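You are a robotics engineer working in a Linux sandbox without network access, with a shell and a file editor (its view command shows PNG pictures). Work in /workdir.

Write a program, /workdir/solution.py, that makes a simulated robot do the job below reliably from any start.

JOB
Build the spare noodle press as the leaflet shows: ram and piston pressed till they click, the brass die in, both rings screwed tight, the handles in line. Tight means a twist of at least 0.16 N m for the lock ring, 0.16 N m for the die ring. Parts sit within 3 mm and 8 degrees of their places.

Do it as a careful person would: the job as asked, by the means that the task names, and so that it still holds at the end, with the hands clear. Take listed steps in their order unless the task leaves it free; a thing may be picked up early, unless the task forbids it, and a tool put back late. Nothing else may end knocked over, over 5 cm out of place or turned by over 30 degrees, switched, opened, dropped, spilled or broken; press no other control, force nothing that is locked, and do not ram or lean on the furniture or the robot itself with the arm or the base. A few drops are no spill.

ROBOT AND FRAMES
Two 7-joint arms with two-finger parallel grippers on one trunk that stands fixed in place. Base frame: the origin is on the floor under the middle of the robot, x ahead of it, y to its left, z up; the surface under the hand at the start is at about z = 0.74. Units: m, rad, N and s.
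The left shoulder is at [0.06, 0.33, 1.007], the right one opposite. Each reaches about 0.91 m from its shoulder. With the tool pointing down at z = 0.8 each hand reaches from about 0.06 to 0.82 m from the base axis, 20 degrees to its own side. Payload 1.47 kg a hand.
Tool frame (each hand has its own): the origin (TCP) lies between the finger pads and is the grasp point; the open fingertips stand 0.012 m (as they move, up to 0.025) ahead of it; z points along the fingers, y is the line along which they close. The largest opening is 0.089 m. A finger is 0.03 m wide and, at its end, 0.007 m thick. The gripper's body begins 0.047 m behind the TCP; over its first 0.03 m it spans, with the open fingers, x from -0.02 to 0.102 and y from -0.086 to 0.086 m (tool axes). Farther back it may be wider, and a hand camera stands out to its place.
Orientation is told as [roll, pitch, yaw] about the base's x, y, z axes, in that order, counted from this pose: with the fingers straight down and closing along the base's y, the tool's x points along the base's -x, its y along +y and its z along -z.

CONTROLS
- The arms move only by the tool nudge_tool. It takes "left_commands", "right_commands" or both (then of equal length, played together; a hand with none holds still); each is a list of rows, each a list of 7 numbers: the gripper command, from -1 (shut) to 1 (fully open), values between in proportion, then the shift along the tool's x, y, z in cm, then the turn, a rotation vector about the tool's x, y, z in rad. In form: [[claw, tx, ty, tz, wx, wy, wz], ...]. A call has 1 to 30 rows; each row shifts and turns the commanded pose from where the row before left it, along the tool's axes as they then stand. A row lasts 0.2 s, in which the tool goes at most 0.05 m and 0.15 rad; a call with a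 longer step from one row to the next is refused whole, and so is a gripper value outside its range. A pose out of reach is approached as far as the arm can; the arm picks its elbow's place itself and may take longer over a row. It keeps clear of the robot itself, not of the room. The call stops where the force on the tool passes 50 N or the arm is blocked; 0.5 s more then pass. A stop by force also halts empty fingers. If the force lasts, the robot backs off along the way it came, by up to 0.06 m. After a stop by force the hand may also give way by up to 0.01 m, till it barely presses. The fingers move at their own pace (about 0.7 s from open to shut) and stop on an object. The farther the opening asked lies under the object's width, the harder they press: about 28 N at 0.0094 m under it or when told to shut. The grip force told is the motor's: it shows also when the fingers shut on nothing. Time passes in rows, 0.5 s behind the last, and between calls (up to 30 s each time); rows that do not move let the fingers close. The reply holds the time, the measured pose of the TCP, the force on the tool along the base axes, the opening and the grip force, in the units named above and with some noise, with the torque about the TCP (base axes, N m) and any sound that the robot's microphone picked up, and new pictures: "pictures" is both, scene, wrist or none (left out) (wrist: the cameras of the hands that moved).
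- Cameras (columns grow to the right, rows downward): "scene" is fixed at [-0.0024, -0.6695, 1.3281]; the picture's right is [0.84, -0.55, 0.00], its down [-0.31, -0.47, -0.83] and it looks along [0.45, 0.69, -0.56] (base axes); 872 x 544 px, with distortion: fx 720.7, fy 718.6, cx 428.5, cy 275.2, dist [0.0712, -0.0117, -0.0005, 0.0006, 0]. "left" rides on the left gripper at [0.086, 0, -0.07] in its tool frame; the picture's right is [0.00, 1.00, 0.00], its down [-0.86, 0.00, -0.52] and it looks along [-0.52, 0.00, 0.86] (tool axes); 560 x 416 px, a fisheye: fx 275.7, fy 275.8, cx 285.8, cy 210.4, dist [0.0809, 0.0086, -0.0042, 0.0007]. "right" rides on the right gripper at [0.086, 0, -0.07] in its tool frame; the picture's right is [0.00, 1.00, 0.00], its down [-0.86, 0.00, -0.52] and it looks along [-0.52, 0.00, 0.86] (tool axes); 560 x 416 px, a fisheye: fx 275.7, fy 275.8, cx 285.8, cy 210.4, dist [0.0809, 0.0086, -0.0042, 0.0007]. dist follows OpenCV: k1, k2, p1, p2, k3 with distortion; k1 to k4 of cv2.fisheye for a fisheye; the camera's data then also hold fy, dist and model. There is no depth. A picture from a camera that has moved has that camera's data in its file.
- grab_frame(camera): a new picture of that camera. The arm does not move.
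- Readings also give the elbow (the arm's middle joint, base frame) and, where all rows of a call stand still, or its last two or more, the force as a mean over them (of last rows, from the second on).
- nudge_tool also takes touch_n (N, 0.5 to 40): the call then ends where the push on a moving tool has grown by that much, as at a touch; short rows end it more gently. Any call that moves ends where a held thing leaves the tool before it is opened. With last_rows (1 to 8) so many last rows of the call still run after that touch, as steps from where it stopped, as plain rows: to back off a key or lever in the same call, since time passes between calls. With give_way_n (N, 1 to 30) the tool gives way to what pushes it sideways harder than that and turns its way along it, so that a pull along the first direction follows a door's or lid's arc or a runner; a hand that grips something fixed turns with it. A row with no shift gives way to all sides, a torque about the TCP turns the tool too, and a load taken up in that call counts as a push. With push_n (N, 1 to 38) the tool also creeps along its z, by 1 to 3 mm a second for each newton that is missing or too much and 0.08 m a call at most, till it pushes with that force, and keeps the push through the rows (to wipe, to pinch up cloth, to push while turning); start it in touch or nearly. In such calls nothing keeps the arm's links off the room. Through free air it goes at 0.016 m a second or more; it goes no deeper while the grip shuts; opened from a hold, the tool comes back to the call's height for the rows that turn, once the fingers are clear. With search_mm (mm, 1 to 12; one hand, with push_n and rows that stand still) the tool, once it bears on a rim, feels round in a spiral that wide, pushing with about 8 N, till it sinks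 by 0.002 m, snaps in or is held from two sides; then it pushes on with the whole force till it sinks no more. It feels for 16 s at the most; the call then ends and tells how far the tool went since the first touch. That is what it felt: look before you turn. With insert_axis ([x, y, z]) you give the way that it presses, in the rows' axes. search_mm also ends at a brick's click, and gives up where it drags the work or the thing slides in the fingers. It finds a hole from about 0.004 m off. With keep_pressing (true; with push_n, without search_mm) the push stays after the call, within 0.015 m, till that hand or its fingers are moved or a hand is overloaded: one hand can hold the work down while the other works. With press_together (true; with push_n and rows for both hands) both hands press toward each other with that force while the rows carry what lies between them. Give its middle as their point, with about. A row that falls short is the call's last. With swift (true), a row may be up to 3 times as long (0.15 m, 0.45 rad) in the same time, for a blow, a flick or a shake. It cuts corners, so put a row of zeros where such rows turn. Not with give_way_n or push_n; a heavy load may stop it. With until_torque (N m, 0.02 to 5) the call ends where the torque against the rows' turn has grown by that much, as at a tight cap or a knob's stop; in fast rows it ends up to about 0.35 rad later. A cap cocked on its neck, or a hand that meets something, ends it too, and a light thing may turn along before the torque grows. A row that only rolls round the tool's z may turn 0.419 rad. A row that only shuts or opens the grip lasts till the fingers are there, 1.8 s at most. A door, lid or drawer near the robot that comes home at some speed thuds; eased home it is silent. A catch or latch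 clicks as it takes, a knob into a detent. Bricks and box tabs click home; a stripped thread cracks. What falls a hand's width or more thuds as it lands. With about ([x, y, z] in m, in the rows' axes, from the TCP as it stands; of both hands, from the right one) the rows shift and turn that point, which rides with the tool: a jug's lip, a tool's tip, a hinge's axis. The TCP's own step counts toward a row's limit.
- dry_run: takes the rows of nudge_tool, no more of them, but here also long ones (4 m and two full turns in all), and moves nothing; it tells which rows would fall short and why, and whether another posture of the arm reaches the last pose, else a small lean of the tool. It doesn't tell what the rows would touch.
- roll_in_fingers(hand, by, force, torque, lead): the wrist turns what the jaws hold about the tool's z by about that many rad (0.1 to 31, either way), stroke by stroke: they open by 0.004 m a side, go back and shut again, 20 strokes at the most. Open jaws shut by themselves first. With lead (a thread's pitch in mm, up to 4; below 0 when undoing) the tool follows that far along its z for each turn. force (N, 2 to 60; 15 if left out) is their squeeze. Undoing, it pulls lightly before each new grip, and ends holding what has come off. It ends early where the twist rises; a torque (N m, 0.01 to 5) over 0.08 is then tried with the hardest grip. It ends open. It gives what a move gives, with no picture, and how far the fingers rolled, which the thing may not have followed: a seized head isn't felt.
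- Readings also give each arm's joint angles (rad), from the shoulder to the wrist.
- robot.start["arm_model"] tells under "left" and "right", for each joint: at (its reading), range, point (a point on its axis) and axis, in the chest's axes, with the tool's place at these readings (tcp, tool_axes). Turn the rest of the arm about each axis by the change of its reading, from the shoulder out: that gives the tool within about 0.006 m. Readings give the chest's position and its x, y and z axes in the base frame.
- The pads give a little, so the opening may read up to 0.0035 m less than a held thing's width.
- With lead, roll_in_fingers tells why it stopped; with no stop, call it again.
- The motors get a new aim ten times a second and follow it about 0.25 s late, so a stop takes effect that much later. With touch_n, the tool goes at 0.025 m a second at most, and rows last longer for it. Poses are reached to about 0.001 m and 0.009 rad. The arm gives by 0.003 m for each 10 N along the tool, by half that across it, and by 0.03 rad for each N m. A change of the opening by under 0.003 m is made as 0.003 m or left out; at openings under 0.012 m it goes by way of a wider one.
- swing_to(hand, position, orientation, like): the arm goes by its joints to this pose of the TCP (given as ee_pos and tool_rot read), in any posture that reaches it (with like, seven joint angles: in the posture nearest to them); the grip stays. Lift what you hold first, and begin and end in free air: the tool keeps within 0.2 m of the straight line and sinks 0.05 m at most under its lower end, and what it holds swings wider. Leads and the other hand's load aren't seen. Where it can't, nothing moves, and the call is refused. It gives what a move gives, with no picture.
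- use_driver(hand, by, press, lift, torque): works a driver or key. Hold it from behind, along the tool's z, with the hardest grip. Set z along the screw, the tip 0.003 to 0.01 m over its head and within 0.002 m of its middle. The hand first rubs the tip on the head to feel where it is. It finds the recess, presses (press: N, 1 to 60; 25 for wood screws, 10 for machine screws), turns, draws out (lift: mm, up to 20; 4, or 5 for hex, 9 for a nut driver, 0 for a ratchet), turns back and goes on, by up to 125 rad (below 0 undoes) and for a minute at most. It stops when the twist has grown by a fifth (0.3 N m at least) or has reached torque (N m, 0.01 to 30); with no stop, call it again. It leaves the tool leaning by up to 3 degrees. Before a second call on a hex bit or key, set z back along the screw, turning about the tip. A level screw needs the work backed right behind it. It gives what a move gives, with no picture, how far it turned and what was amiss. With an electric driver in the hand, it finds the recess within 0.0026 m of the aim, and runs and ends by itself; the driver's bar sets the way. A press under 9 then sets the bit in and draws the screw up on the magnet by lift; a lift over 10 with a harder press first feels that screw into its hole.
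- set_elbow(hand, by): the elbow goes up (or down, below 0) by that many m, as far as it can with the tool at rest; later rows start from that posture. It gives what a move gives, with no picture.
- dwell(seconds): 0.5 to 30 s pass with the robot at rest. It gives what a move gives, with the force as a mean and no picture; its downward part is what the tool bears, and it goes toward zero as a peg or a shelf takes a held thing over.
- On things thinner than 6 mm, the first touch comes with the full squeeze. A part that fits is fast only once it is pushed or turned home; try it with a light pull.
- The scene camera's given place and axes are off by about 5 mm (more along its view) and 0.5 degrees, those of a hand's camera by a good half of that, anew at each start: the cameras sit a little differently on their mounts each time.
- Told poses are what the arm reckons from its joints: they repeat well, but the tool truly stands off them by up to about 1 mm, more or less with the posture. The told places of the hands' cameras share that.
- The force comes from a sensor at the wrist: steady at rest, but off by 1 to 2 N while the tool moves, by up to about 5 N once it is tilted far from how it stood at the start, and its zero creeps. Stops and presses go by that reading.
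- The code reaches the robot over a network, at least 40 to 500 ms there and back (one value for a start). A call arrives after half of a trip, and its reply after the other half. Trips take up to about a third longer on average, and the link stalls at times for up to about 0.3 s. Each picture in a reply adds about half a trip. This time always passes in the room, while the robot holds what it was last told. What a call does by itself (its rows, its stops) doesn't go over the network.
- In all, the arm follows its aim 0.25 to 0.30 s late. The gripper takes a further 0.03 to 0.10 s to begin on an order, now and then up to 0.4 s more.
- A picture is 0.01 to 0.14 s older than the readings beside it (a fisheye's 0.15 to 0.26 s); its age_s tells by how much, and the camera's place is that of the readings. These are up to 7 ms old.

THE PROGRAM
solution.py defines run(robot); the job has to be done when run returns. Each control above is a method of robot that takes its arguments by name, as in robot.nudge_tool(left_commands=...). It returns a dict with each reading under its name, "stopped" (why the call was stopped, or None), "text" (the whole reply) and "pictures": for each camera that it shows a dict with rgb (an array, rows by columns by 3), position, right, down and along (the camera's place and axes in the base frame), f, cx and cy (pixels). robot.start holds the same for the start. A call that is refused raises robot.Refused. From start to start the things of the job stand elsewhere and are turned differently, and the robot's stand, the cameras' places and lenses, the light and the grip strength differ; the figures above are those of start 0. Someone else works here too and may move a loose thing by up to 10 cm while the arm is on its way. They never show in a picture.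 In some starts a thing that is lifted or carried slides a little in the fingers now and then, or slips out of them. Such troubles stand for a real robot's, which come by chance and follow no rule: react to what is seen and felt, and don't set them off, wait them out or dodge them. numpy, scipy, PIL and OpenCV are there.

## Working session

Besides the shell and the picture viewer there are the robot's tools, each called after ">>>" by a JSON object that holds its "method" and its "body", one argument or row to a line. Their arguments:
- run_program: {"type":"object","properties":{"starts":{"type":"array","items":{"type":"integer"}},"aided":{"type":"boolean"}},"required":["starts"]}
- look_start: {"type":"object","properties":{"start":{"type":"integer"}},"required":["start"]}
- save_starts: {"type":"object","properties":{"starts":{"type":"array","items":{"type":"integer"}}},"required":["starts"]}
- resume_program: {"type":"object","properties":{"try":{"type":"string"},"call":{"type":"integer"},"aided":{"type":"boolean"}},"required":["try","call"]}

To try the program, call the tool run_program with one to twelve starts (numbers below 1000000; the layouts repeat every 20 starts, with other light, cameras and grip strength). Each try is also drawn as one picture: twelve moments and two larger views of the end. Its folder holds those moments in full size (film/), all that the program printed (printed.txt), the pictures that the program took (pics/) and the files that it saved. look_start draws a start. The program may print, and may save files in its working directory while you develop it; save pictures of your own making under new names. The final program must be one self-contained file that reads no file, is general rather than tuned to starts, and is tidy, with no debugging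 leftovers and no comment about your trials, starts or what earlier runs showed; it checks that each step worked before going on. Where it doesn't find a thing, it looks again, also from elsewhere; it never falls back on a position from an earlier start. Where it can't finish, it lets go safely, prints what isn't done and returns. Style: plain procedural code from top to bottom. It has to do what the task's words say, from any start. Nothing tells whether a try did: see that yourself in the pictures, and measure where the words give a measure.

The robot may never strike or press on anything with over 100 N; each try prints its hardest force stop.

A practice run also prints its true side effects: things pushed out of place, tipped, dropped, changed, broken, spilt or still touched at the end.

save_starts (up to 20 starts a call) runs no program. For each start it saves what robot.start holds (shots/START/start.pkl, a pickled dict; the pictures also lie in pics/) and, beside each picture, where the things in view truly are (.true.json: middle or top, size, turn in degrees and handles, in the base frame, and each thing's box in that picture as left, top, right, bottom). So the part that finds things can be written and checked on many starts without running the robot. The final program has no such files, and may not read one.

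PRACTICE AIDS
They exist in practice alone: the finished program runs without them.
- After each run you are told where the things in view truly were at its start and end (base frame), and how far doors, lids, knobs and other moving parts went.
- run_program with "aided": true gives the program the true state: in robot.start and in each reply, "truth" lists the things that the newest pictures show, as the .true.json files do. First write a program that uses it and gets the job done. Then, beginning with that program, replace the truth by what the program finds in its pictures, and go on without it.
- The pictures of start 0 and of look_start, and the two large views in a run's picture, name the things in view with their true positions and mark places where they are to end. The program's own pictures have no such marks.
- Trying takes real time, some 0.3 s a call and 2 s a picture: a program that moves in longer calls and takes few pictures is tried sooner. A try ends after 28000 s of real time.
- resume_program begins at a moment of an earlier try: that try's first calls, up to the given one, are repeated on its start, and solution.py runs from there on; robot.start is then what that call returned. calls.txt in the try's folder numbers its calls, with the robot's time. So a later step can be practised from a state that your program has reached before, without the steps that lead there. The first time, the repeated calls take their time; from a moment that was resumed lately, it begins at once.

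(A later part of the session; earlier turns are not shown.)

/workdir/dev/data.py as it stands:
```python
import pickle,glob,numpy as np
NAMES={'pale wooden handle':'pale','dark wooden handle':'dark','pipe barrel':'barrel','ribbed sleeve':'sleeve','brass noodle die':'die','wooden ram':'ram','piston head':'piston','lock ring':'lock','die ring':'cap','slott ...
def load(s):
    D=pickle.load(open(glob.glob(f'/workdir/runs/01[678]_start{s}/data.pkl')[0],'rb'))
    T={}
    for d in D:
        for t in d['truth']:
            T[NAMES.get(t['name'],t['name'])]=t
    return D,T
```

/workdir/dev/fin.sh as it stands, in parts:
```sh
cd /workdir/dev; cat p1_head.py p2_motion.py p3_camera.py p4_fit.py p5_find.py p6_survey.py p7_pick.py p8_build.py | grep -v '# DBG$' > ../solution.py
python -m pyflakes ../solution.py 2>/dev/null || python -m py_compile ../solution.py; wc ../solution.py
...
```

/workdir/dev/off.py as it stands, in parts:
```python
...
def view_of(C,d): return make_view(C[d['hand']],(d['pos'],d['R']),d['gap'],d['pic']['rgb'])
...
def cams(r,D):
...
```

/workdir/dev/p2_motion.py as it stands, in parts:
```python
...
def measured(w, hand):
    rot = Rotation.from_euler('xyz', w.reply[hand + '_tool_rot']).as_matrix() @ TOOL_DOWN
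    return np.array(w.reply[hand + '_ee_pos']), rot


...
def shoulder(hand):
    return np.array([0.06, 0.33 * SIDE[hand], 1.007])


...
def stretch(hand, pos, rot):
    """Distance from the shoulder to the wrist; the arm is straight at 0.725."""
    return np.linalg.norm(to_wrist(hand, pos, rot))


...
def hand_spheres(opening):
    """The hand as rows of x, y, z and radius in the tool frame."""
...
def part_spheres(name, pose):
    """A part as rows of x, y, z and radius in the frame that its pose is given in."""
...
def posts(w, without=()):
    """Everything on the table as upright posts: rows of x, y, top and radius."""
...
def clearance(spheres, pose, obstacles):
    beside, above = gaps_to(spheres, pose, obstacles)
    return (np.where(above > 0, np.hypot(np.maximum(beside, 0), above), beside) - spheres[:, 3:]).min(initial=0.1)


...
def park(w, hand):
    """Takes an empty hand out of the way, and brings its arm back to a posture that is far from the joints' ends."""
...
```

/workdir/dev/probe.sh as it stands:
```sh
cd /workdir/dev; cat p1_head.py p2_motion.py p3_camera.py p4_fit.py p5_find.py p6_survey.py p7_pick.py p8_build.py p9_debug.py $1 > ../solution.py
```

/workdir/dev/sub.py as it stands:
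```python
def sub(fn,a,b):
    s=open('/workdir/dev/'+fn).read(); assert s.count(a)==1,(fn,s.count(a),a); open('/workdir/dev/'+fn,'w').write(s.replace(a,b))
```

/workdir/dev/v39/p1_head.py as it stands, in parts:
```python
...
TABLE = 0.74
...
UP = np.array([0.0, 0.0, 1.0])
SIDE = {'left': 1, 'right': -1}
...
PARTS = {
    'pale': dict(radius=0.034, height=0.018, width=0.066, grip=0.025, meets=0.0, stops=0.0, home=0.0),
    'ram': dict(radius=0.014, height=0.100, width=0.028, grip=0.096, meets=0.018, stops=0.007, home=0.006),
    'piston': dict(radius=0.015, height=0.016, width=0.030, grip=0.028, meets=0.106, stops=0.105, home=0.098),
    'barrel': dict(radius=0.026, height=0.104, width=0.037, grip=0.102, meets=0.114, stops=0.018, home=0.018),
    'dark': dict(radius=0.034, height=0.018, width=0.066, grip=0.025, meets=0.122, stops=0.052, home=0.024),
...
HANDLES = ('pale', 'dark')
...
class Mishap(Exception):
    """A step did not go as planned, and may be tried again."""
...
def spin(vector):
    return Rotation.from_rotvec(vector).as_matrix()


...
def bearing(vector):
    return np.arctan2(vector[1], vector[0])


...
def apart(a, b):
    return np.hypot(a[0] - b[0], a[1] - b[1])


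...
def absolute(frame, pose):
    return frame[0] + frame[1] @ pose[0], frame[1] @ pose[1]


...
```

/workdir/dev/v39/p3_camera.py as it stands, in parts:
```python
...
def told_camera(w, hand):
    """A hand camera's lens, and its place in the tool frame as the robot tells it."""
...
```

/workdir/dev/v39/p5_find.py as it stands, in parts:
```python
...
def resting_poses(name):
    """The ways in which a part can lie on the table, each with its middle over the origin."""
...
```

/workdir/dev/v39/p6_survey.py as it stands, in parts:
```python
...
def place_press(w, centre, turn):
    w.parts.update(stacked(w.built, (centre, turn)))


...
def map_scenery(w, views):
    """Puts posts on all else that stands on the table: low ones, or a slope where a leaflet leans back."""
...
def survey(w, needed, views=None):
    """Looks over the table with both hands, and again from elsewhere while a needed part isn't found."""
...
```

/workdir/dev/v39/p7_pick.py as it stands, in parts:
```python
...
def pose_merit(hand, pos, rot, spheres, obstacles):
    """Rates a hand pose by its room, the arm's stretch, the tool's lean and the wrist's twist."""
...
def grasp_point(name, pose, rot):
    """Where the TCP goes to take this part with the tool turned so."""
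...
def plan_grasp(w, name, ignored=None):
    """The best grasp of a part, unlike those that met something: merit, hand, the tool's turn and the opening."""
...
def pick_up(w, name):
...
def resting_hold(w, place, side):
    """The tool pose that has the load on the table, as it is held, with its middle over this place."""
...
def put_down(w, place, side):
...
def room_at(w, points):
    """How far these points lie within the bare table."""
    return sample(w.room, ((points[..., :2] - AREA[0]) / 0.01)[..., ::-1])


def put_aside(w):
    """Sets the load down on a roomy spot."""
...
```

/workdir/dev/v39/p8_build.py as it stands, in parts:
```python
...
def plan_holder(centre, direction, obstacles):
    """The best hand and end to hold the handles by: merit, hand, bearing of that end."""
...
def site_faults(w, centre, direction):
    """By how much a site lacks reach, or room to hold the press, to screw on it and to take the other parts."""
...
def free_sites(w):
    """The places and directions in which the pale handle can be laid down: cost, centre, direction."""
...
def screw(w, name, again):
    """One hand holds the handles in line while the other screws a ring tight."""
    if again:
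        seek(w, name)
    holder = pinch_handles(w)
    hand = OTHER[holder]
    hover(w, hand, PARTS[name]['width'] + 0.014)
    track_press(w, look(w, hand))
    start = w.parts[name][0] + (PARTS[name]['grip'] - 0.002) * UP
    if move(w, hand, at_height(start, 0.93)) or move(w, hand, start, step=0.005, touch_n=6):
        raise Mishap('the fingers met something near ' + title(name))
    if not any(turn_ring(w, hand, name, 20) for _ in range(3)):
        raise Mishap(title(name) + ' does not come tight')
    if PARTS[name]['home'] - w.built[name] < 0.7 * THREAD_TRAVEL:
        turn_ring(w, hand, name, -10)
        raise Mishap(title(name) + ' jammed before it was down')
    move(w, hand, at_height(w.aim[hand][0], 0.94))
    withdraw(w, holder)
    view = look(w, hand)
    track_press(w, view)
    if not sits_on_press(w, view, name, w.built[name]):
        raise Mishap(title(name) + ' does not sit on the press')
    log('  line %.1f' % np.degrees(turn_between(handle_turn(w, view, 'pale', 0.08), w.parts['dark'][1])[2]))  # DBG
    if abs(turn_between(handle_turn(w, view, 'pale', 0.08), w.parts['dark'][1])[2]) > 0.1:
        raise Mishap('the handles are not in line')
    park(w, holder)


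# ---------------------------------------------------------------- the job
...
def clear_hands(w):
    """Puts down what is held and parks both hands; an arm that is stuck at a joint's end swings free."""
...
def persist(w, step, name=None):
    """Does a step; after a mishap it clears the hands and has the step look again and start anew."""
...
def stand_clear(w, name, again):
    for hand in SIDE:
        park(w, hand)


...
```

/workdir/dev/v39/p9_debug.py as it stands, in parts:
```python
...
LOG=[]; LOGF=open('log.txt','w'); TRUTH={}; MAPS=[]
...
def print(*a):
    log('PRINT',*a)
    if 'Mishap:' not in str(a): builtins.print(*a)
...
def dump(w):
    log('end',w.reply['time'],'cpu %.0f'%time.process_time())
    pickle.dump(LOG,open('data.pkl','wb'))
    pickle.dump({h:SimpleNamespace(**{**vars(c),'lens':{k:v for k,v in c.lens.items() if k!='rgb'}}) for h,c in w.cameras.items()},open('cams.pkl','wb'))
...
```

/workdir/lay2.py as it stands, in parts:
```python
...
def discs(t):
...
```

```bash
cd /workdir; cat > dev/t18.py <<'E'
import sys,glob,pickle,json; sys.path.insert(0,'/workdir')
import numpy as np
from lay2 import things,discs
np.set_printoptions(precision=3,suppress=True,linewidth=200)
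sys.path.insert(0,'/workdir/dev')
from data import NAMES
L={}
for r in sorted(glob.glob('/workdir/runs/02[3-9]_start*/data.pkl')+glob.glob('/workdir/runs/040_start*/data.pkl')):
    s=int(r.split('start')[1].split('/')[0])%20
    if s in L: continue
    T={}
    for d in pickle.load(open(r,'rb'))[:18]:
        t=d['truth']
        if isinstance(t,list): t={NAMES.get(x['name'],x['name']):x for x in t}
        for k,v in t.items(): T.setdefault(k,v)
    L[s]={k:v for k,v in T.items() if k in NAMES.values()}
pickle.dump(L,open('/workdir/dev/layouts.pkl','wb')); print(sorted(L))
P={}; G=[]; GL=[]
for s,T in sorted(L.items()):
    o=np.array(T['slot']['centre'][:2])-[0.34,-0.32]
    for k,t in T.items(): P.setdefault(k,[]).append([*(t['centre'][:2]-o),t['yaw']])
    D={k:discs(t) for k,t in T.items()}
    g=sorted((round(float((np.linalg.norm(D[a][:,None,:2]-D[b][:,:2],axis=2)-D[a][:,2:]-D[b][:,2]).min()),3),a,b) for a in D for b in D if a<b)
    print(s,o,[x for x in g if 'leaflet' not in x][:2],[x for x in g if 'leaflet' in x][:1])
for k,a in P.items(): a=np.array(a); print(k,a.min(0),a.max(0))
print(np.sort(np.array(P['pale'])[:,2]%180),np.sort(np.array(P['dark'])[:,2]%180))
E
python dev/t18.py
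```

```text
[0, 1, 2, 3, 4, 5, 6, 7, 8, 9, 10, 11, 12, 13, 14, 15, 16, 17, 18, 19]
0 [0. 0.] [(0.033, 'piston', 'ram'), (0.046, 'dark', 'pale')] [(0.045, 'leaflet', 'sleeve')]
1 [0.05 0.  ] [(0.04, 'die', 'sleeve'), (0.05, 'dark', 'ram')] [(0.063, 'leaflet', 'pale')]
2 [0.   0.05] [(0.035, 'cap', 'piston'), (0.046, 'cap', 'ram')] [(0.066, 'leaflet', 'piston')]
3 [ 0.15 -0.1 ] [(0.04, 'barrel', 'sleeve'), (0.045, 'dark', 'die')] [(0.094, 'leaflet', 'pale')]
4 [ 0.05 -0.15] [(0.05, 'pale', 'piston'), (0.053, 'piston', 'ram')] [(0.065, 'barrel', 'leaflet')]
5 [ 0.1 -0.1] [(0.041, 'lock', 'slot'), (0.053, 'pale', 'sleeve')] [(0.051, 'cap', 'leaflet')]
6 [0.1  0.05] [(0.031, 'cap', 'pale'), (0.04, 'pale', 'piston')] [(0.037, 'leaflet', 'ram')]
7 [ 0.   -0.05] [(0.022, 'barrel', 'pale'), (0.051, 'dark', 'ram')] [(0.053, 'dark', 'leaflet')]
8 [ 0.   -0.15] [(0.048, 'pale', 'ram'), (0.053, 'cap', 'piston')] [(0.034, 'leaflet', 'ram')]
9 [ 0.   -0.05] [(0.047, 'lock', 'pale'), (0.05, 'sleeve', 'slot')] [(0.083, 'cap', 'leaflet')]
10 [0.   0.05] [(0.038, 'barrel', 'sleeve'), (0.039, 'die', 'pale')] [(0.055, 'leaflet', 'lock')]
11 [0.1 0. ] [(0.039, 'dark', 'sleeve'), (0.042, 'cap', 'dark')] [(0.063, 'leaflet', 'pale')]
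12 [ 0.05 -0.15] [(0.037, 'dark', 'pale'), (0.039, 'pale', 'sleeve')] [(0.034, 'leaflet', 'pale')]
13 [0.05 0.  ] [(0.048, 'cap', 'ram'), (0.056, 'die', 'sleeve')] [(0.033, 'cap', 'leaflet')]
14 [ 0.05 -0.05] [(0.037, 'lock', 'sleeve'), (0.049, 'cap', 'pale')] [(0.076, 'barrel', 'leaflet')]
15 [ 0.05 -0.05] [(0.038, 'pale', 'ram'), (0.05, 'piston', 'ram')] [(0.042, 'leaflet', 'pale')]
16 [0. 0.] [(0.037, 'die', 'slot'), (0.048, 'lock', 'slot')] [(0.031, 'leaflet', 'piston')]
17 [0.05 0.  ] [(0.038, 'pale', 'ram'), (0.062, 'lock', 'slot')] [(0.028, 'leaflet', 'ram')]
18 [ 0.   -0.05] [(0.04, 'die', 'sleeve'), (0.045, 'piston', 'ram')] [(0.061, 'barrel', 'leaflet')]
19 [ 0.05 -0.15] [(0.036, 'pale', 'sleeve'), (0.037, 'dark', 'pale')] [(0.085, 'barrel', 'leaflet')]
pale [   0.344   -0.225 -100.   ] [  0.603   0.084 176.   ]
barrel [   0.265   -0.339 -138.   ] [  0.625   0.097 161.   ]
dark [   0.238   -0.001 -176.   ] [  0.583   0.267 112.   ]
sleeve [   0.269   -0.349 -161.   ] [  0.571   0.011 169.   ]
die [   0.268   -0.418 -163.   ] [  0.578   0.081 166.   ]
ram [   0.286   -0.059 -157.   ] [  0.674   0.33  167.   ]
piston [   0.275   -0.12  -175.   ] [  0.614   0.341 162.   ]
lock [   0.266   -0.299 -175.   ] [  0.554  -0.021 177.   ]
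cap [   0.341   -0.045 -159.   ] [  0.695   0.318 166.   ]
leaflet [   0.674   -0.142 -100.   ] [  0.778   0.077 -83.   ]
slot [  0.34  -0.32 -60.  ] [  0.34  -0.32 -60.  ]
[  4.   5.   8.  80.  80.  84.  86.  89.  90.  90.  91.  93. 104. 163. 164. 166. 167. 171. 173. 176.] [  4.  37.  68.  69.  78.  80.  88.  91.  92.  92.  93.  95.  96.  97.  97.  98. 100. 109. 112. 112.]
```

```bash
cd /workdir/dev; python - <<'E'
from sub import sub
sub('p8_build.py',"""        raise Mishap('the handles are not in line')
    park(w, holder)
""","""        raise Mishap('the handles are not in line')
    park(w, hand)
    park(w, holder)
""")
E
cat > mc0.py <<'E'
from off import *
for f in ('p6_survey','p7_pick','p8_build'): exec(compile(open(f'/workdir/dev/{f}.py').read(),f,'exec'))
def log(*a): pass
def draw_map(*a): pass
import warnings; warnings.simplefilter('ignore')
if __name__=='__main__':
  S={}
  for r in sorted(glob.glob('/workdir/runs/02[89]_start*')+glob.glob('/workdir/runs/040_start*')+glob.glob('/workdir/runs/02[3-7]_start*'),reverse=True):
    s=int(r.split('start')[1])%20
    if s in S or not os.path.exists(r+'/cams.pkl'): continue
    D=pickle.load(open(r+'/data.pkl','rb')); C=pickle.load(open(r+'/cams.pkl','rb'))
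    views=[view_of(C,d) for d in D[:5]+D[9:14]]
    w=SimpleNamespace(parts=D[18]['parts'])
    map_scenery(w,views); S[s]=(w.scenery,w.room,w.parts)
  pickle.dump(S,open('scen.pkl','wb')); print(sorted(S))
E
python mc0.py
cat > mc.py <<'E'
from mc0 import *
import sys; sys.path.insert(0,'/workdir')
from lay2 import discs
S=pickle.load(open('scen.pkl','rb')); L=pickle.load(open('layouts.pkl','rb'))
RNG={'pale':(.34,.61,-.23,.09),'dark':(.235,.59,0,.27),'barrel':(.26,.63,-.35,.1),'sleeve':(.26,.6,-.36,.02),'die':(.26,.6,-.42,.09),'lock':(.26,.6,-.35,0),'ram':(.28,.68,-.07,.34),'piston':(.27,.66,-.12,.345),'cap':(.3,.7,-.05,.33)}
def gap(a,b): return (np.linalg.norm(a[:,None,:2]-b[:,:2],axis=2)-a[:,2:]-b[:,2]).min()
def layout(seed):
    g=np.random.default_rng(seed); s=sorted(S)[seed%len(S)]; T=L[s]; o=np.array(T['slot']['centre'][:2])-[.34,-.32]
    w=SimpleNamespace(scenery=S[s][0],room=S[s][1],parts={},built={'pale':0.},blocked=[],load=None)
    O=np.vstack([discs(T['leaflet']),discs(T['slot']),[[.335+o[0],-.515+o[1],.1],[.535+o[0],-.585+o[1],.1]]])
    for n,(x0,x1,y0,y1) in RNG.items():
        for _ in range(3000):
            c=np.array([g.uniform(x0,x1)+o[0],g.uniform(y0,y1)+o[1],0]); yaw=g.uniform(-np.pi,np.pi)
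            if n in HANDLES and g.random()<.85: yaw=g.choice([0,1,1] if n=='pale' else [1])*np.pi/2+g.uniform(-.35,.35)
            rest=resting_poses(n)[-1 if n=='ram' else 0]; p=(c+spin(yaw*UP)@rest[0],spin(yaw*UP)@rest[1]); d=part_spheres(n,p)[:,[0,1,3]]
            if gap(d,O)>.03 and (d[:,0]-d[:,2]).min()>.2+o[0] and min(apart(c,shoulder(h)) for h in SIDE)<.725: break
        else: return layout(seed+100000*len(S))
        w.parts[n]=p; O=np.vstack([O,d])
    return w
def grasp(w,n):
    m,h,rot,op=plan_grasp(w,n); pos=grasp_point(n,w.parts[n],rot)
    return m,clearance(hand_spheres(op),(pos,rot),posts(w,[n])),max(stretch(h,pos,rot),stretch(h,pos+.09*UP,rot))
def play_out(w):
    R={}; c,t=w.parts['pale']; f=site_faults(w,c,bearing(t[:,0]))
    if f>0.002 and any(k<f-0.006 for k,_,_ in free_sites(w)):
        R['pale']=grasp(w,'pale'); old=w.parts.pop('pale'); _,c,d=min(free_sites(w),key=lambda s:s[0]); w.parts['pale']=(c,spin(d*UP)); f=site_faults(w,c,d)
    R['site']=f
    for n in list(PARTS)[1:]:
        R[n]=grasp(w,n); w.built[n]=PARTS[n]['home']; place_press(w,*w.parts['pale'])
        if n=='lock': R['hold']=plan_holder(w.parts['dark'][0],bearing(w.parts['dark'][1][:,0]),posts(w,w.built))[0]
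    return R
if __name__=='__main__':
  for seed in range(int(sys.argv[1]),int(sys.argv[2])):
    R=play_out(layout(seed)); G={k:v for k,v in R.items() if k in PARTS}
    a=min(G,key=lambda k:G[k][1]); b=max(G,key=lambda k:G[k][2])
    print(seed,'site %.3f hold %.3f room %.4f %s merit %.3f stretch %.3f %s'%(R['site'],R['hold'],G[a][1],a,G[a][0],G[b][2],b),flush=True)
E
export OMP_NUM_THREADS=1 OPENBLAS_NUM_THREADS=1; (timeout 500 python mc.py 0 200 > /tmp/mc1.txt &  timeout 500 python mc.py 200 400 > /tmp/mc2.txt; wait); cat /tmp/mc?.txt | wc -l; cat /tmp/mc?.txt | sort -k3 -n -r | head -6; echo; cat /tmp/mc?.txt | sort -k5 -n | head -5; echo; cat /tmp/mc?.txt | sort -k7 -n | head -14; echo; cat /tmp/mc?.txt | sort -k12 -n -r | head -5
```

```text
[0, 1, 2, 3, 4, 5, 6, 7, 8, 9, 10, 11, 12, 13, 14, 15, 16, 17, 18, 19]
400
363 site 0.025 hold 0.014 room 0.0140 dark merit 0.005 stretch 0.644 pale
23 site 0.012 hold 0.017 room 0.0102 piston merit 0.003 stretch 0.690 die
240 site 0.010 hold 0.017 room 0.0100 pale merit -0.005 stretch 0.552 sleeve
143 site 0.007 hold 0.017 room 0.0097 dark merit 0.004 stretch 0.690 cap
52 site 0.006 hold 0.017 room 0.0183 cap merit 0.004 stretch 0.631 cap
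285 site 0.005 hold 0.017 room 0.0172 ram merit 0.007 stretch 0.637 sleeve

15 site 0.000 hold 0.002 room 0.0126 dark merit 0.004 stretch 0.619 lock
282 site 0.000 hold 0.002 room 0.0204 die merit 0.008 stretch 0.601 piston
259 site 0.000 hold 0.003 room 0.0251 die merit 0.011 stretch 0.660 piston
48 site 0.000 hold 0.003 room 0.0052 dark merit 0.005 stretch 0.590 piston
119 site 0.000 hold 0.004 room 0.0194 sleeve merit 0.005 stretch 0.652 ram

187 site 0.000 hold 0.017 room -0.0024 pale merit -0.045 stretch 0.660 cap
106 site 0.000 hold 0.017 room 0.0032 pale merit -0.022 stretch 0.674 ram
56 site 0.000 hold 0.017 room 0.0043 dark merit 0.001 stretch 0.605 ram
276 site 0.000 hold 0.017 room 0.0044 dark merit 0.002 stretch 0.525 pale
222 site 0.000 hold 0.016 room 0.0046 pale merit -0.009 stretch 0.609 ram
193 site 0.000 hold 0.017 room 0.0047 pale merit -0.005 stretch 0.643 dark
277 site 0.000 hold 0.017 room 0.0049 ram merit -0.010 stretch 0.673 cap
247 site 0.000 hold 0.017 room 0.0051 pale merit -0.014 stretch 0.567 ram
48 site 0.000 hold 0.003 room 0.0052 dark merit 0.005 stretch 0.590 piston
115 site 0.000 hold 0.017 room 0.0058 ram merit -0.009 stretch 0.627 cap
288 site 0.000 hold 0.017 room 0.0059 ram merit 0.000 stretch 0.639 cap
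21 site 0.000 hold 0.017 room 0.0062 pale merit 0.003 stretch 0.693 ram
82 site 0.000 hold 0.017 room 0.0063 pale merit 0.001 stretch 0.606 pale
92 site 0.000 hold 0.017 room 0.0063 ram merit 0.004 stretch 0.626 cap

383 site 0.000 hold 0.017 room 0.0268 lock merit 0.005 stretch 0.695 dark
343 site 0.000 hold 0.017 room 0.0159 pale merit 0.003 stretch 0.695 ram
337 site 0.000 hold 0.017 room 0.0113 sleeve merit 0.008 stretch 0.695 cap
31 site 0.000 hold 0.017 room 0.0138 pale merit 0.002 stretch 0.695 ram
105 site 0.000 hold 0.017 room 0.0151 ram merit 0.007 stretch 0.695 piston
```

```bash
cd /workdir/dev; cat > pr4.py <<'E'

real_run=run
class Proxy:
    def __init__(s,r): s._r=r; s.start=r.nudge_tool(left_commands=[[1,0,0,0,0,0,0]],right_commands=[[1,0,0,0,0,0,0]],pictures='wrist')
    def __getattr__(s,k): return getattr(s._r,k)
RNG={'pale':(.34,.61,-.23,.09),'dark':(.235,.59,0,.27),'barrel':(.26,.63,-.35,.1),'sleeve':(.26,.6,-.36,.02),'die':(.26,.6,-.42,.09),'lock':(.26,.6,-.35,0),'ram':(.28,.68,-.07,.34),'piston':(.27,.66,-.12,.345),'cap':(.3,.7,-.05,.33)}
def shuffle_one(w,name,g,o):
    pick_up(w,name); h=w.load.hand; x0,x1,y0,y1=RNG[name]; O=posts(w)
    op=hand_spheres(PARTS[name]['width']+0.02); best=[]
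    for _ in range(4000):
        c=np.array([g.uniform(x0,x1)+o[0],g.uniform(y0,y1)+o[1],TABLE]); side=g.uniform(-np.pi,np.pi)
        pos,rot=resting_hold(w,c,side); body=part_spheres(name,absolute((pos,rot),w.load.pose))
        near=O[O[:,2]>0]; gap=(np.linalg.norm(body[:,None,:2]-near[:,:2],axis=2)-body[:,3:]-near[:,3]).min()
        if gap>0.028 and (room_at(w,body)-body[:,3]).min()>0.015 and pose_merit(h,pos,rot,op,O)>-0.012:
            best.append((gap,c,side))
            if len(best)==2: break
    if not best: return put_aside(w)
    put_down(w,*min(best,key=lambda b:b[0])[1:])
def run(robot):
    w = SimpleNamespace(robot=robot, reply=robot.start, aim={}, claw={}, cameras={}, parts={}, built={'pale': 0.0},
                        load=None, clicked=False, scenery=np.zeros((0, 4)), room=None, blocked=[])
    for hand in SIDE:
        w.aim[hand], w.claw[hand], w.cameras[hand] = measured(w, hand), 1.0, told_camera(w, hand)
    persist(w,get_ready)
    o=np.array([d['truth']['slot']['centre'][:2] for d in LOG if 'slot' in d['truth']][0])-[.34,-.32]
    g=np.random.default_rng(int(LOG[0]['pic']['rgb'].sum()))
    for name in g.permutation(list(PARTS)).tolist():
        try:
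            if name in w.parts: shuffle_one(w,name,g,o)
        except Mishap as m: log('harness',name,m); clear_hands(w); survey(w,PARTS)
    stand_clear(w,0,0); log('TROUBLE job begins',w.reply['time'])
    real_run(Proxy(robot))
E
sh probe.sh pr4.py
```

```text
(no output)
```

>>> {"method": "run_program", "body": {
  "starts": [123,124,125,126,127,128,129,130,131,132],
  "aided": true
}}

```text
start 123: the program ran to its end; ended at 1109 s after 483 calls; force stops 0; side effects: none; picture: runs/041_start123/film.png
truly, at the start (base frame, m): pale wooden handle middle [0.592, -0.19, 0.749], turned 8.0 degrees; pipe barrel middle [0.426, -0.321, 0.792], turned 21.0 degrees; dark wooden handle middle [0.459, 0.111, 0.749], turned -83.0 degrees; ribbed sleeve middle [0.509, -0.29, 0.759], turned -75.0 degrees; brass noodle die middle [0.489, -0.085, 0.747], turned -158.0 degrees; wooden ram middle [0.69, -0.008, 0.754], turned 161.0 degrees; piston head middle [0.731, 0.221, 0.748], turned -61.0 degrees; lock ring middle [0.613, -0.382, 0.748], turned 114.0 degrees; die ring middle [0.585, 0.065, 0.751], turned -8.0 degrees; slotted ribbon die middle [0.49, -0.42, 0.747], turned -60.0 degrees
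truly, at the end (base frame, m): pale wooden handle middle [0.508, 0.062, 0.749], turned 32.0 degrees; pipe barrel middle [0.508, 0.063, 0.81], turned -124.0 degrees; dark wooden handle middle [0.508, 0.063, 0.773], turned 32.0 degrees; ribbed sleeve middle [0.507, 0.063, 0.801], turned -127.0 degrees; brass noodle die middle [0.507, 0.063, 0.863], turned 179.0 degrees; lock ring middle [0.508, 0.063, 0.828], turned -34.0 degrees; die ring middle [0.508, 0.063, 0.863], turned -4.0 degrees; slotted ribbon die middle [0.49, -0.42, 0.747], turned -60.0 degrees; pink mesh rack middle [0.485, -0.615, 0.75], turned -90.0 degrees; bamboo spacer middle [0.43, -0.8, 0.757], turned -90.0 degrees
TROUBLE job begins 421.3
The noodle press is built.

start 124: the program ran to its end; ended at 1056 s after 475 calls; force stops 0; side effects: none; picture: runs/041_start124/film.png
truly, at the start (base frame, m): pale wooden handle middle [0.488, -0.108, 0.749], turned 91.0 degrees; pipe barrel middle [0.626, -0.178, 0.792], turned 156.0 degrees; dark wooden handle middle [0.36, -0.027, 0.749], turned -84.0 degrees; ribbed sleeve middle [0.547, -0.416, 0.759], turned 169.0 degrees; brass noodle die middle [0.622, -0.289, 0.747], turned 166.0 degrees; wooden ram middle [0.504, 0.158, 0.754], turned -111.0 degrees; piston head middle [0.459, 0.086, 0.748], turned -129.0 degrees; lock ring middle [0.337, -0.308, 0.748], turned -16.0 degrees; die ring middle [0.606, -0.016, 0.751], turned 72.0 degrees; slotted ribbon die middle [0.39, -0.47, 0.747], turned -60.0 degrees; leaflet middle [0.813, -0.188, 0.873], turned -92.0 degrees
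truly, at the end (base frame, m): pale wooden handle middle [0.34, 0.023, 0.749], turned -89.0 degrees; pipe barrel middle [0.34, 0.022, 0.81], turned -4.0 degrees; dark wooden handle middle [0.34, 0.023, 0.773], turned 91.0 degrees; ribbed sleeve middle [0.339, 0.022, 0.801], turned -7.0 degrees; brass noodle die middle [0.34, 0.022, 0.863], turned 9.0 degrees; lock ring middle [0.34, 0.022, 0.828], turned 142.0 degrees; die ring middle [0.34, 0.022, 0.863], turned -33.0 degrees; slotted ribbon die middle [0.39, -0.47, 0.747], turned -60.0 degrees; pink mesh rack middle [0.385, -0.665, 0.75], turned -90.0 degrees
TROUBLE job begins 387.1
The noodle press is built.

start 125: the program ran to its end; ended at 1031 s after 466 calls; force stops 0; side effects: none; picture: runs/041_start125/film.png
truly, at the start (base frame, m): pale wooden handle middle [0.561, -0.213, 0.749], turned 93.0 degrees; pipe barrel middle [0.428, -0.15, 0.792], turned 42.0 degrees; dark wooden handle middle [0.357, 0.052, 0.749], turned 112.0 degrees; ribbed sleeve middle [0.569, -0.423, 0.759], turned 120.0 degrees; brass noodle die middle [0.669, -0.111, 0.747], turned 90.0 degrees; wooden ram middle [0.504, 0.073, 0.754], turned 79.0 degrees; piston head middle [0.692, 0.041, 0.748], turned -75.0 degrees; lock ring middle [0.467, -0.34, 0.748], turned 138.0 degrees; die ring middle [0.718, 0.164, 0.751], turned 95.0 degrees; slotted ribbon die middle [0.44, -0.42, 0.747], turned -60.0 degrees
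truly, at the end (base frame, m): pale wooden handle middle [0.362, 0.043, 0.749], turned 105.0 degrees; pipe barrel middle [0.362, 0.044, 0.81], turned 122.0 degrees; dark wooden handle middle [0.362, 0.045, 0.773], turned -75.0 degrees; ribbed sleeve middle [0.362, 0.043, 0.801], turned -100.0 degrees; brass noodle die middle [0.363, 0.044, 0.863], turned 165.0 degrees; lock ring middle [0.362, 0.044, 0.828], turned 167.0 degrees; die ring middle [0.362, 0.044, 0.863], turned -29.0 degrees; slotted ribbon die middle [0.44, -0.42, 0.747], turned -60.0 degrees; pink mesh rack middle [0.435, -0.615, 0.75], turned -90.0 degrees; bamboo spacer middle [0.38, -0.8, 0.757], turned -90.0 degrees
TROUBLE job begins 326.0
TROUBLE rim sleeve 0.1198
TROUBLE rim lock 0.1200
The noodle press is built.

start 126: the program ran to its end; ended at 1020 s after 452 calls; force stops 0; side effects: none; picture: runs/041_start126/film.png
truly, at the start (base frame, m): pale wooden handle middle [0.53, 0.03, 0.749], turned -90.0 degrees; pipe barrel middle [0.682, 0.147, 0.792], turned 30.0 degrees; dark wooden handle middle [0.399, 0.221, 0.749], turned 112.0 degrees; ribbed sleeve middle [0.554, -0.171, 0.759], turned 150.0 degrees; brass noodle die middle [0.678, -0.187, 0.747], turned -92.0 degrees; wooden ram middle [0.773, 0.206, 0.754], turned -1.0 degrees; piston head middle [0.444, 0.004, 0.748], turned 52.0 degrees; lock ring middle [0.624, -0.093, 0.748], turned 176.0 degrees; die ring middle [0.618, 0.015, 0.751], turned 148.0 degrees; slotted ribbon die middle [0.44, -0.27, 0.747], turned -60.0 degrees; pink mesh rack middle [0.435, -0.465, 0.75], turned -90.0 degrees
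truly, at the end (base frame, m): pale wooden handle middle [0.466, -0.038, 0.749], turned 45.0 degrees; pipe barrel middle [0.465, -0.038, 0.81], turned 175.0 degrees; dark wooden handle middle [0.465, -0.037, 0.773], turned -135.0 degrees; ribbed sleeve middle [0.465, -0.038, 0.801], turned -55.0 degrees; brass noodle die middle [0.465, -0.038, 0.863], turned -8.0 degrees; lock ring middle [0.465, -0.038, 0.828], turned -176.0 degrees; die ring middle [0.465, -0.038, 0.863], turned 73.0 degrees; pink mesh rack middle [0.435, -0.465, 0.75], turned -90.0 degrees; bamboo spacer middle [0.38, -0.65, 0.757], turned -90.0 degrees; slotted ribbon die middle [0.44, -0.27, 0.747], turned -60.0 degrees; pink mesh rack middle [0.635, -0.535, 0.75], turned -70.0 degrees; tower foot middle [0.53, -0.75, 0.796], turned -90.0 degrees
TROUBLE job begins 395.0
The noodle press is built.

start 127: the program ran to its end; ended at 1032 s after 471 calls; force stops 0; side effects: none; picture: runs/041_start127/film.png
truly, at the start (base frame, m): pale wooden handle middle [0.349, -0.159, 0.749], turned 176.0 degrees; pipe barrel middle [0.53, -0.161, 0.792], turned 161.0 degrees; dark wooden handle middle [0.583, 0.043, 0.749], turned -80.0 degrees; ribbed sleeve middle [0.269, -0.25, 0.759], turned 6.0 degrees; brass noodle die middle [0.481, -0.419, 0.747], turned 56.0 degrees; wooden ram middle [0.641, 0.251, 0.754], turned -45.0 degrees; piston head middle [0.466, 0.066, 0.748], turned -173.0 degrees; lock ring middle [0.543, -0.292, 0.748], turned -124.0 degrees; die ring middle [0.386, 0.268, 0.751], turned -95.0 degrees; slotted ribbon die middle [0.34, -0.37, 0.747], turned -60.0 degrees; leaflet middle [0.772, -0.066, 0.873], turned -87.0 degrees; pink mesh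 rack middle [0.535, -0.635, 0.75], turned -70.0 degrees; pink mesh rack middle [0.335, -0.565, 0.75], turned -90.0 degrees
truly, at the end (base frame, m): pale wooden handle middle [0.392, -0.037, 0.749], turned 96.0 degrees; pipe barrel middle [0.393, -0.037, 0.81], turned -125.0 degrees; dark wooden handle middle [0.393, -0.037, 0.773], turned 96.0 degrees; ribbed sleeve middle [0.393, -0.037, 0.801], turned -179.0 degrees; brass noodle die middle [0.393, -0.037, 0.863], turned 66.0 degrees; lock ring middle [0.393, -0.037, 0.828], turned 114.0 degrees; die ring middle [0.393, -0.037, 0.863], turned -2.0 degrees; slotted ribbon die middle [0.34, -0.37, 0.747], turned -60.0 degrees; pink mesh rack middle [0.335, -0.565, 0.75], turned -90.0 degrees; pink mesh rack middle [0.535, -0.635, 0.75], turned -70.0 degrees; bamboo spacer middle [0.28, -0.75, 0.757], turned -90.0 degrees
TROUBLE job begins 381.3
The noodle press is built.

start 128: the program ran to its end; ended at 1086 s after 434 calls; force stops 0; side effects: none; picture: runs/041_start128/film.png
truly, at the start (base frame, m): pale wooden handle middle [0.46, -0.066, 0.749], turned 84.0 degrees; pipe barrel middle [0.553, -0.332, 0.792], turned 44.0 degrees; dark wooden handle middle [0.3, -0.027, 0.749], turned 95.0 degrees; ribbed sleeve middle [0.384, -0.322, 0.759], turned 122.0 degrees; brass noodle die middle [0.464, -0.38, 0.747], turned 125.0 degrees; wooden ram middle [0.564, -0.156, 0.754], turned 30.0 degrees; piston head middle [0.496, 0.164, 0.748], turned 69.0 degrees; lock ring middle [0.297, -0.26, 0.748], turned -47.0 degrees; die ring middle [0.408, 0.137, 0.751], turned 166.0 degrees; leaflet middle [0.734, -0.11, 0.873], turned -93.0 degrees; slotted ribbon die middle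 [0.34, -0.47, 0.747], turned -60.0 degrees
truly, at the end (base frame, m): pale wooden handle middle [0.453, -0.082, 0.749], turned -133.0 degrees; pipe barrel middle [0.452, -0.082, 0.81], turned 166.0 degrees; dark wooden handle middle [0.452, -0.082, 0.773], turned -132.0 degrees; ribbed sleeve middle [0.452, -0.083, 0.801], turned 26.0 degrees; brass noodle die middle [0.452, -0.083, 0.863], turned 7.0 degrees; lock ring middle [0.452, -0.082, 0.828], turned 34.0 degrees; die ring middle [0.452, -0.082, 0.863], turned -9.0 degrees; slotted ribbon die middle [0.34, -0.47, 0.747], turned -60.0 degrees; pink mesh rack middle [0.335, -0.665, 0.75], turned -90.0 degrees; pink mesh rack middle [0.535, -0.735, 0.75], turned -70.0 degrees
TROUBLE job begins 402.6
The noodle press is built.

start 129: the program ran to its end; ended at 1293 s after 514 calls; force stops 0; side effects: none; picture: runs/041_start129/film.png
truly, at the start (base frame, m): pale wooden handle middle [0.542, -0.238, 0.749], turned 86.0 degrees; pipe barrel middle [0.337, -0.144, 0.792], turned 148.0 degrees; dark wooden handle middle [0.287, 0.133, 0.749], turned 78.0 degrees; ribbed sleeve middle [0.427, -0.399, 0.759], turned 138.0 degrees; brass noodle die middle [0.305, -0.278, 0.747], turned 10.0 degrees; wooden ram middle [0.443, -0.007, 0.754], turned -137.0 degrees; piston head middle [0.461, 0.291, 0.748], turned 83.0 degrees; lock ring middle [0.44, -0.272, 0.748], turned -163.0 degrees; die ring middle [0.56, -0.011, 0.751], turned -129.0 degrees; slotted ribbon die middle [0.34, -0.37, 0.747], turned -60.0 degrees; leaflet middle [0.766, -0.074, 0.873], turned -88.0 degrees
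truly, at the end (base frame, m): pale wooden handle middle [0.471, -0.053, 0.749], turned 24.0 degrees; pipe barrel middle [0.47, -0.052, 0.81], turned -180.0 degrees; dark wooden handle middle [0.471, -0.052, 0.773], turned -155.0 degrees; ribbed sleeve middle [0.47, -0.052, 0.801], turned 147.0 degrees; brass noodle die middle [0.47, -0.052, 0.863], turned -131.0 degrees; lock ring middle [0.47, -0.052, 0.828], turned -120.0 degrees; die ring middle [0.47, -0.052, 0.863], turned 93.0 degrees; slotted ribbon die middle [0.34, -0.37, 0.747], turned -60.0 degrees; pink mesh rack middle [0.335, -0.565, 0.75], turned -90.0 degrees; pink mesh rack middle [0.535, -0.635, 0.75], turned -70.0 degrees; bamboo spacer middle [0.28, -0.75, 0.757], turned -90.0 degrees
TROUBLE job begins 396.5
TROUBLE rim piston 0.0996
TROUBLE rim piston 0.1001
TROUBLE rim piston 0.1000
TROUBLE rim piston 0.0998
TROUBLE rim piston 0.0993
The noodle press is built.

start 130: the program ran to its end; ended at 1014 s after 473 calls; force stops 0; side effects: none; picture: runs/041_start130/film.png
truly, at the start (base frame, m): pale wooden handle middle [0.447, 0.015, 0.749], turned -100.0 degrees; pipe barrel middle [0.293, -0.135, 0.792], turned 146.0 degrees; dark wooden handle middle [0.317, 0.208, 0.749], turned 92.0 degrees; ribbed sleeve middle [0.324, -0.054, 0.759], turned -67.0 degrees; brass noodle die middle [0.399, -0.17, 0.747], turned -139.0 degrees; wooden ram middle [0.674, 0.354, 0.754], turned 17.0 degrees; piston head middle [0.545, 0.17, 0.748], turned -124.0 degrees; lock ring middle [0.468, -0.249, 0.748], turned -39.0 degrees; die ring middle [0.487, 0.284, 0.751], turned -79.0 degrees; leaflet middle [0.674, -0.092, 0.873], turned -100.0 degrees; slotted ribbon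 die middle [0.34, -0.27, 0.747], turned -60.0 degrees
truly, at the end (base frame, m): pale wooden handle middle [0.442, -0.003, 0.749], turned 62.0 degrees; pipe barrel middle [0.441, -0.003, 0.81], turned 46.0 degrees; dark wooden handle middle [0.441, -0.003, 0.773], turned -117.0 degrees; ribbed sleeve middle [0.44, -0.004, 0.801], turned -91.0 degrees; brass noodle die middle [0.441, -0.004, 0.864], turned 25.0 degrees; lock ring middle [0.441, -0.003, 0.828], turned -72.0 degrees; die ring middle [0.441, -0.003, 0.863], turned 145.0 degrees; pink mesh rack middle [0.335, -0.465, 0.75], turned -90.0 degrees; bamboo spacer middle [0.28, -0.65, 0.757], turned -90.0 degrees; slotted ribbon die middle [0.34, -0.27, 0.747], turned -60.0 degrees; pink mesh rack middle [0.535, -0.535, 0.75], turned -70.0 degrees; tower foot middle [0.43, -0.75, 0.796], turned -90.0 degrees
TROUBLE job begins 363.2
The noodle press is built.

start 131: the program ran to its end; ended at 1006 s after 459 calls; force stops 0; side effects: none; picture: runs/041_start131/film.png
truly, at the start (base frame, m): pale wooden handle middle [0.558, -0.225, 0.749], turned -9.0 degrees; pipe barrel middle [0.365, -0.252, 0.792], turned -7.0 degrees; dark wooden handle middle [0.357, 0.007, 0.749], turned -92.0 degrees; ribbed sleeve middle [0.453, 0.011, 0.759], turned 23.0 degrees; brass noodle die middle [0.597, -0.107, 0.747], turned 159.0 degrees; wooden ram middle [0.586, 0.167, 0.754], turned -120.0 degrees; piston head middle [0.456, 0.298, 0.748], turned -68.0 degrees; lock ring middle [0.492, -0.117, 0.748], turned 122.0 degrees; die ring middle [0.441, 0.131, 0.751], turned 1.0 degrees; slotted ribbon die middle [0.44, -0.32, 0.747], turned -60.0 degrees; pink mesh rack middle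 [0.435, -0.515, 0.75], turned -90.0 degrees
truly, at the end (base frame, m): pale wooden handle middle [0.484, -0.076, 0.749], turned -160.0 degrees; pipe barrel middle [0.483, -0.075, 0.81], turned 130.0 degrees; dark wooden handle middle [0.484, -0.075, 0.773], turned -160.0 degrees; ribbed sleeve middle [0.483, -0.075, 0.801], turned -86.0 degrees; brass noodle die middle [0.483, -0.076, 0.864], turned 39.0 degrees; lock ring middle [0.483, -0.076, 0.828], turned 15.0 degrees; die ring middle [0.483, -0.076, 0.863], turned -65.0 degrees; pink mesh rack middle [0.435, -0.515, 0.75], turned -90.0 degrees; slotted ribbon die middle [0.44, -0.32, 0.747], turned -60.0 degrees; bamboo spacer middle [0.38, -0.7, 0.757], turned -90.0 degrees; pink mesh rack middle [0.635, -0.585, 0.75], turned -70.0 degrees
TROUBLE job begins 356.5
The noodle press is built.

start 132: the program ran to its end; ended at 1032 s after 483 calls; force stops 0; side effects: none; picture: runs/041_start132/film.png
truly, at the start (base frame, m): pale wooden handle middle [0.529, -0.096, 0.749], turned 4.0 degrees; pipe barrel middle [0.675, -0.464, 0.792], turned 156.0 degrees; dark wooden handle middle [0.34, -0.023, 0.749], turned -87.0 degrees; ribbed sleeve middle [0.474, -0.182, 0.759], turned -3.0 degrees; brass noodle die middle [0.607, -0.297, 0.747], turned -123.0 degrees; wooden ram middle [0.67, 0.18, 0.754], turned -71.0 degrees; piston head middle [0.49, -0.27, 0.748], turned 35.0 degrees; lock ring middle [0.33, -0.278, 0.748], turned 177.0 degrees; die ring middle [0.531, 0.146, 0.751], turned 118.0 degrees; slotted ribbon die middle [0.39, -0.47, 0.747], turned -60.0 degrees; leaflet middle [0.807, -0.187, 0.873], turned -83.0 degrees
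truly, at the end (base frame, m): pale wooden handle middle [0.322, 0.041, 0.749], turned 71.0 degrees; pipe barrel middle [0.321, 0.041, 0.81], turned 2.0 degrees; dark wooden handle middle [0.321, 0.041, 0.773], turned -109.0 degrees; ribbed sleeve middle [0.321, 0.04, 0.801], turned 57.0 degrees; brass noodle die middle [0.321, 0.041, 0.863], turned -121.0 degrees; lock ring middle [0.321, 0.041, 0.828], turned -44.0 degrees; die ring middle [0.321, 0.041, 0.863], turned -4.0 degrees; slotted ribbon die middle [0.39, -0.47, 0.747], turned -60.0 degrees; pink mesh rack middle [0.385, -0.665, 0.75], turned -90.0 degrees
TROUBLE job begins 367.9
The noodle press is built.
```

```bash
cd /workdir/runs; awk '/job begins/{f=1} f' 041_start129/log.txt | awk '/plan piston/{f=1} /plan barrel/{f=0} f' | grep -vE "^look |press yaw" | sed -E 's/ q \[[^]]*\]//; s/stopped in row [0-9]+ \((left|right) hand\)//; s/the (left|right) tool went since the first touch/went/; s/array//' | cut -c1-215 | head -56
```

```text
plan piston left merit 0.009 room 0.069 stretch 0.473 twist 0.17 lean 0.00 roll 0.00 open 0.052
  way up [0.52, 0.37]
  track piston edges 0.52 moved [-0.006  0.     0.   ] err (([-0.5, -0.3,  0. ]), 0)
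  track piston edges 0.56 moved [-0.039 -0.517  0.   ] err (([-0.5, -0.8,  0. ]), 0)
  held piston err (([-0.5, -0.3, -0. ]), 0)
   gripped t 637.0 l [0.5251, 0.2518, 0.7687] F [0.2, -0.2, 0.5] T [0.05, 0.04, 0.0] gap 0.0295 26.8  
  load piston edges 0.59 side 0.3 [-1.739  0.273  2.033] [ 0.    -0.002 -0.001] err (([-1. , -0.4, -0.1]), 0)
  track ram edges 0.40 moved [3.355 0.983 0.   ] err (([ 0.3, -0.9,  0. ]), 0)
   lower piston foot 0.1055 t 646.6 l [0.4853, -0.0788, 0.8742] F [0.0, 0.0, 0.2] T [0.01, 0.04, 0.01] gap 0.0295 26.6 : the force on the tool changed by as much 
   press foot 0.1009 t 663.9 l [0.4861, -0.0791, 0.8696] F [0.6, -1.9, 6.5] T [-0.02, 0.04, -0.02] gap 0.0293 26.6  went: [0.0003, 0.0004, -0.0046]
   press foot 0.0996 t 666.3 l [0.4863, -0.0797, 0.8683] F [-3.3, 4.3, 21.8] T [0.13, 0.07, 0.03] gap 0.0293 27.1  
   press foot 0.0995 t 683.3 l [0.4854, -0.0796, 0.8682] F [1.7, -2.0, 7.2] T [-0.06, -0.06, 0.01] gap 0.0293 26.8  went: [-0.0008, 0.0001, 0.0001]
TROUBLE rim piston 0.0996
  load piston edges 0.55 side 2.4 [-3.119  0.472 -0.931] [-0.001 -0.082 -0.   ] err (([-0.7, -0.2, -2.3]), 18)
  SLID piston err (([-3.2, -0.7, -1.4]), 18)
  track ram edges 0.40 moved [-4.481  2.985  0.   ] err (([ 0.8, -1. ,  0. ]), 0)
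   lower piston foot 0.1029 t 692.4 l [0.4795, -0.0755, 0.8709] F [0.6, 0.5, 1.1] T [0.04, 0.12, 0.01] gap 0.0293 26.5 : the force on the tool changed by as much 
   press foot 0.1010 t 709.8 l [0.4756, -0.0707, 0.869] F [-0.7, -2.9, 8.4] T [-0.15, 0.08, -0.02] gap 0.0293 27.2  went: [-0.0043, 0.0055, -0.0014]
   press foot 0.0996 t 712.1 l [0.4758, -0.0737, 0.8676] F [-3.2, -1.9, 21.6] T [-0.08, 0.13, 0.01] gap 0.0295 27.1  
   press foot 0.0999 t 729.1 l [0.4765, -0.0738, 0.8679] F [-3.6, 0.4, 9.8] T [0.03, 0.2, -0.02] gap 0.0295 26.8  went: [0.0006, 0.0, 0.0005]
TROUBLE rim piston 0.1001
  load piston edges 0.54 side 0.3 [-1.224 -0.022  0.648] [-0.007 -0.017  0.001] err (([-2.2, -0.3, -2.2]), 13)
  track ram edges 0.39 moved [-3.614 10.053  0.   ] err (([0.2, 0.1, 0. ]), 0)
   lower piston foot 0.1020 t 739.1 l [0.4789, -0.0654, 0.87] F [0.1, 0.0, 0.2] T [0.01, 0.05, 0.0] gap 0.0295 26.4 : the force on the tool changed by as much 
   press foot 0.1010 t 756.5 l [0.476, -0.0608, 0.869] F [0.9, -2.5, 8.8] T [-0.12, 0.09, 0.0] gap 0.0295 27.0  went: [-0.0029, 0.0053, -0.0012]
   press foot 0.0998 t 758.9 l [0.4764, -0.0645, 0.8678] F [-1.7, -2.7, 22.2] T [-0.11, 0.18, 0.01] gap 0.0295 27.1  
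   press foot 0.1000 t 775.8 l [0.4754, -0.0649, 0.868] F [3.1, -0.2, 7.0] T [0.01, -0.01, 0.0] gap 0.0295 26.9  went: [-0.001, -0.0002, 0.0003]
TROUBLE rim piston 0.1000
  load piston edges 0.51 side 0.7 [-1.069 -0.146 -0.159] [-0.001 -0.028 -0.002] err (([-2.3, -1.2, -2.3]), 17)
  track ram edges 0.40 moved [-6.659  4.668  0.   ] err (([-0.5, -0.2,  0. ]), 0)
   lower piston foot 0.1032 t 785.2 l [0.4707, -0.0601, 0.8712] F [1.1, -0.3, 0.7] T [-0.04, 0.11, 0.01] gap 0.0295 26.8 : the force on the tool changed by as much 
   press foot 0.1014 t 802.5 l [0.4724, -0.0574, 0.8694] F [-1.2, -3.3, 8.7] T [-0.14, 0.08, 0.02] gap 0.0295 26.7  went: [0.0015, 0.003, -0.0004]
   press foot 0.0995 t 804.9 l [0.4729, -0.0621, 0.8675] F [-3.3, -4.7, 21.6] T [-0.12, 0.12, 0.02] gap 0.0295 26.8  
   press foot 0.0998 t 821.8 l [0.4736, -0.0621, 0.8678] F [-2.0, 2.2, 8.5] T [0.03, 0.09, -0.03] gap 0.0295 27.2  went: [0.0007, 0.0, 0.0002]
TROUBLE rim piston 0.0998
  load piston edges 0.53 side 0.4 [-1.287 -0.008  0.179] [ 0.003 -0.058 -0.   ] err (([-2.5, -1. , -2.3]), 17)
  track ram edges 0.41 moved [0.008 1.486 0.   ] err (([-0.5, -0.7,  0. ]), 0)
   lower piston foot 0.1028 t 831.0 l [0.4712, -0.0607, 0.8708] F [0.5, 0.8, 0.9] T [-0.02, 0.11, 0.01] gap 0.0295 26.7 : the force on the tool changed by as much 
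   press foot 0.0995 t 848.4 l [0.4727, -0.061, 0.8675] F [1.9, -1.3, 5.6] T [-0.03, 0.09, 0.03] gap 0.0295 26.6  went: [0.0015, -0.0002, -0.0022]
   press foot 0.0996 t 850.8 l [0.473, -0.0615, 0.8676] F [-3.0, 4.0, 21.0] T [0.13, 0.2, 0.0] gap 0.0295 27.2  
   press foot 0.0996 t 867.7 l [0.4725, -0.0611, 0.8676] F [-3.1, -1.5, 8.4] T [0.01, 0.13, 0.06] gap 0.0295 27.2  went: [-0.0005, 0.0004, 0.0001]
TROUBLE rim piston 0.0993
  load piston edges 0.52 side 0.5 [-1.517  0.048  0.192] [ 0.    -0.077 -0.   ] err (([-2.9, -1.2, -1.9]), 17)
  SLID piston err (([-3.8, -1.3, -2.2]), 17)
  track ram edges 0.39 moved [0.581 6.461 0.   ] err (([-0.9, -0.3,  0. ]), 0)
   lower piston foot 0.1024 t 877.0 l [0.4692, -0.0533, 0.8709] F [1.1, 0.2, 0.2] T [0.0, 0.13, 0.01] gap 0.0295 27.0 : the force on the tool changed by as much 
   press foot 0.0993 t 894.4 l [0.4691, -0.0541, 0.8678] F [-0.1, 2.4, 8.3] T [0.04, 0.14, 0.03] gap 0.0295 26.8  went: [0.0003, -0.0009, -0.0016]
   press foot 0.0963 t 896.8 l [0.4696, -0.0563, 0.8648] F [-3.2, 4.6, 20.0] T [0.2, 0.02, 0.02] gap 0.0293 26.8  heard: snap
  seated piston edges 0.46 colour 0.99 off 1.9
```

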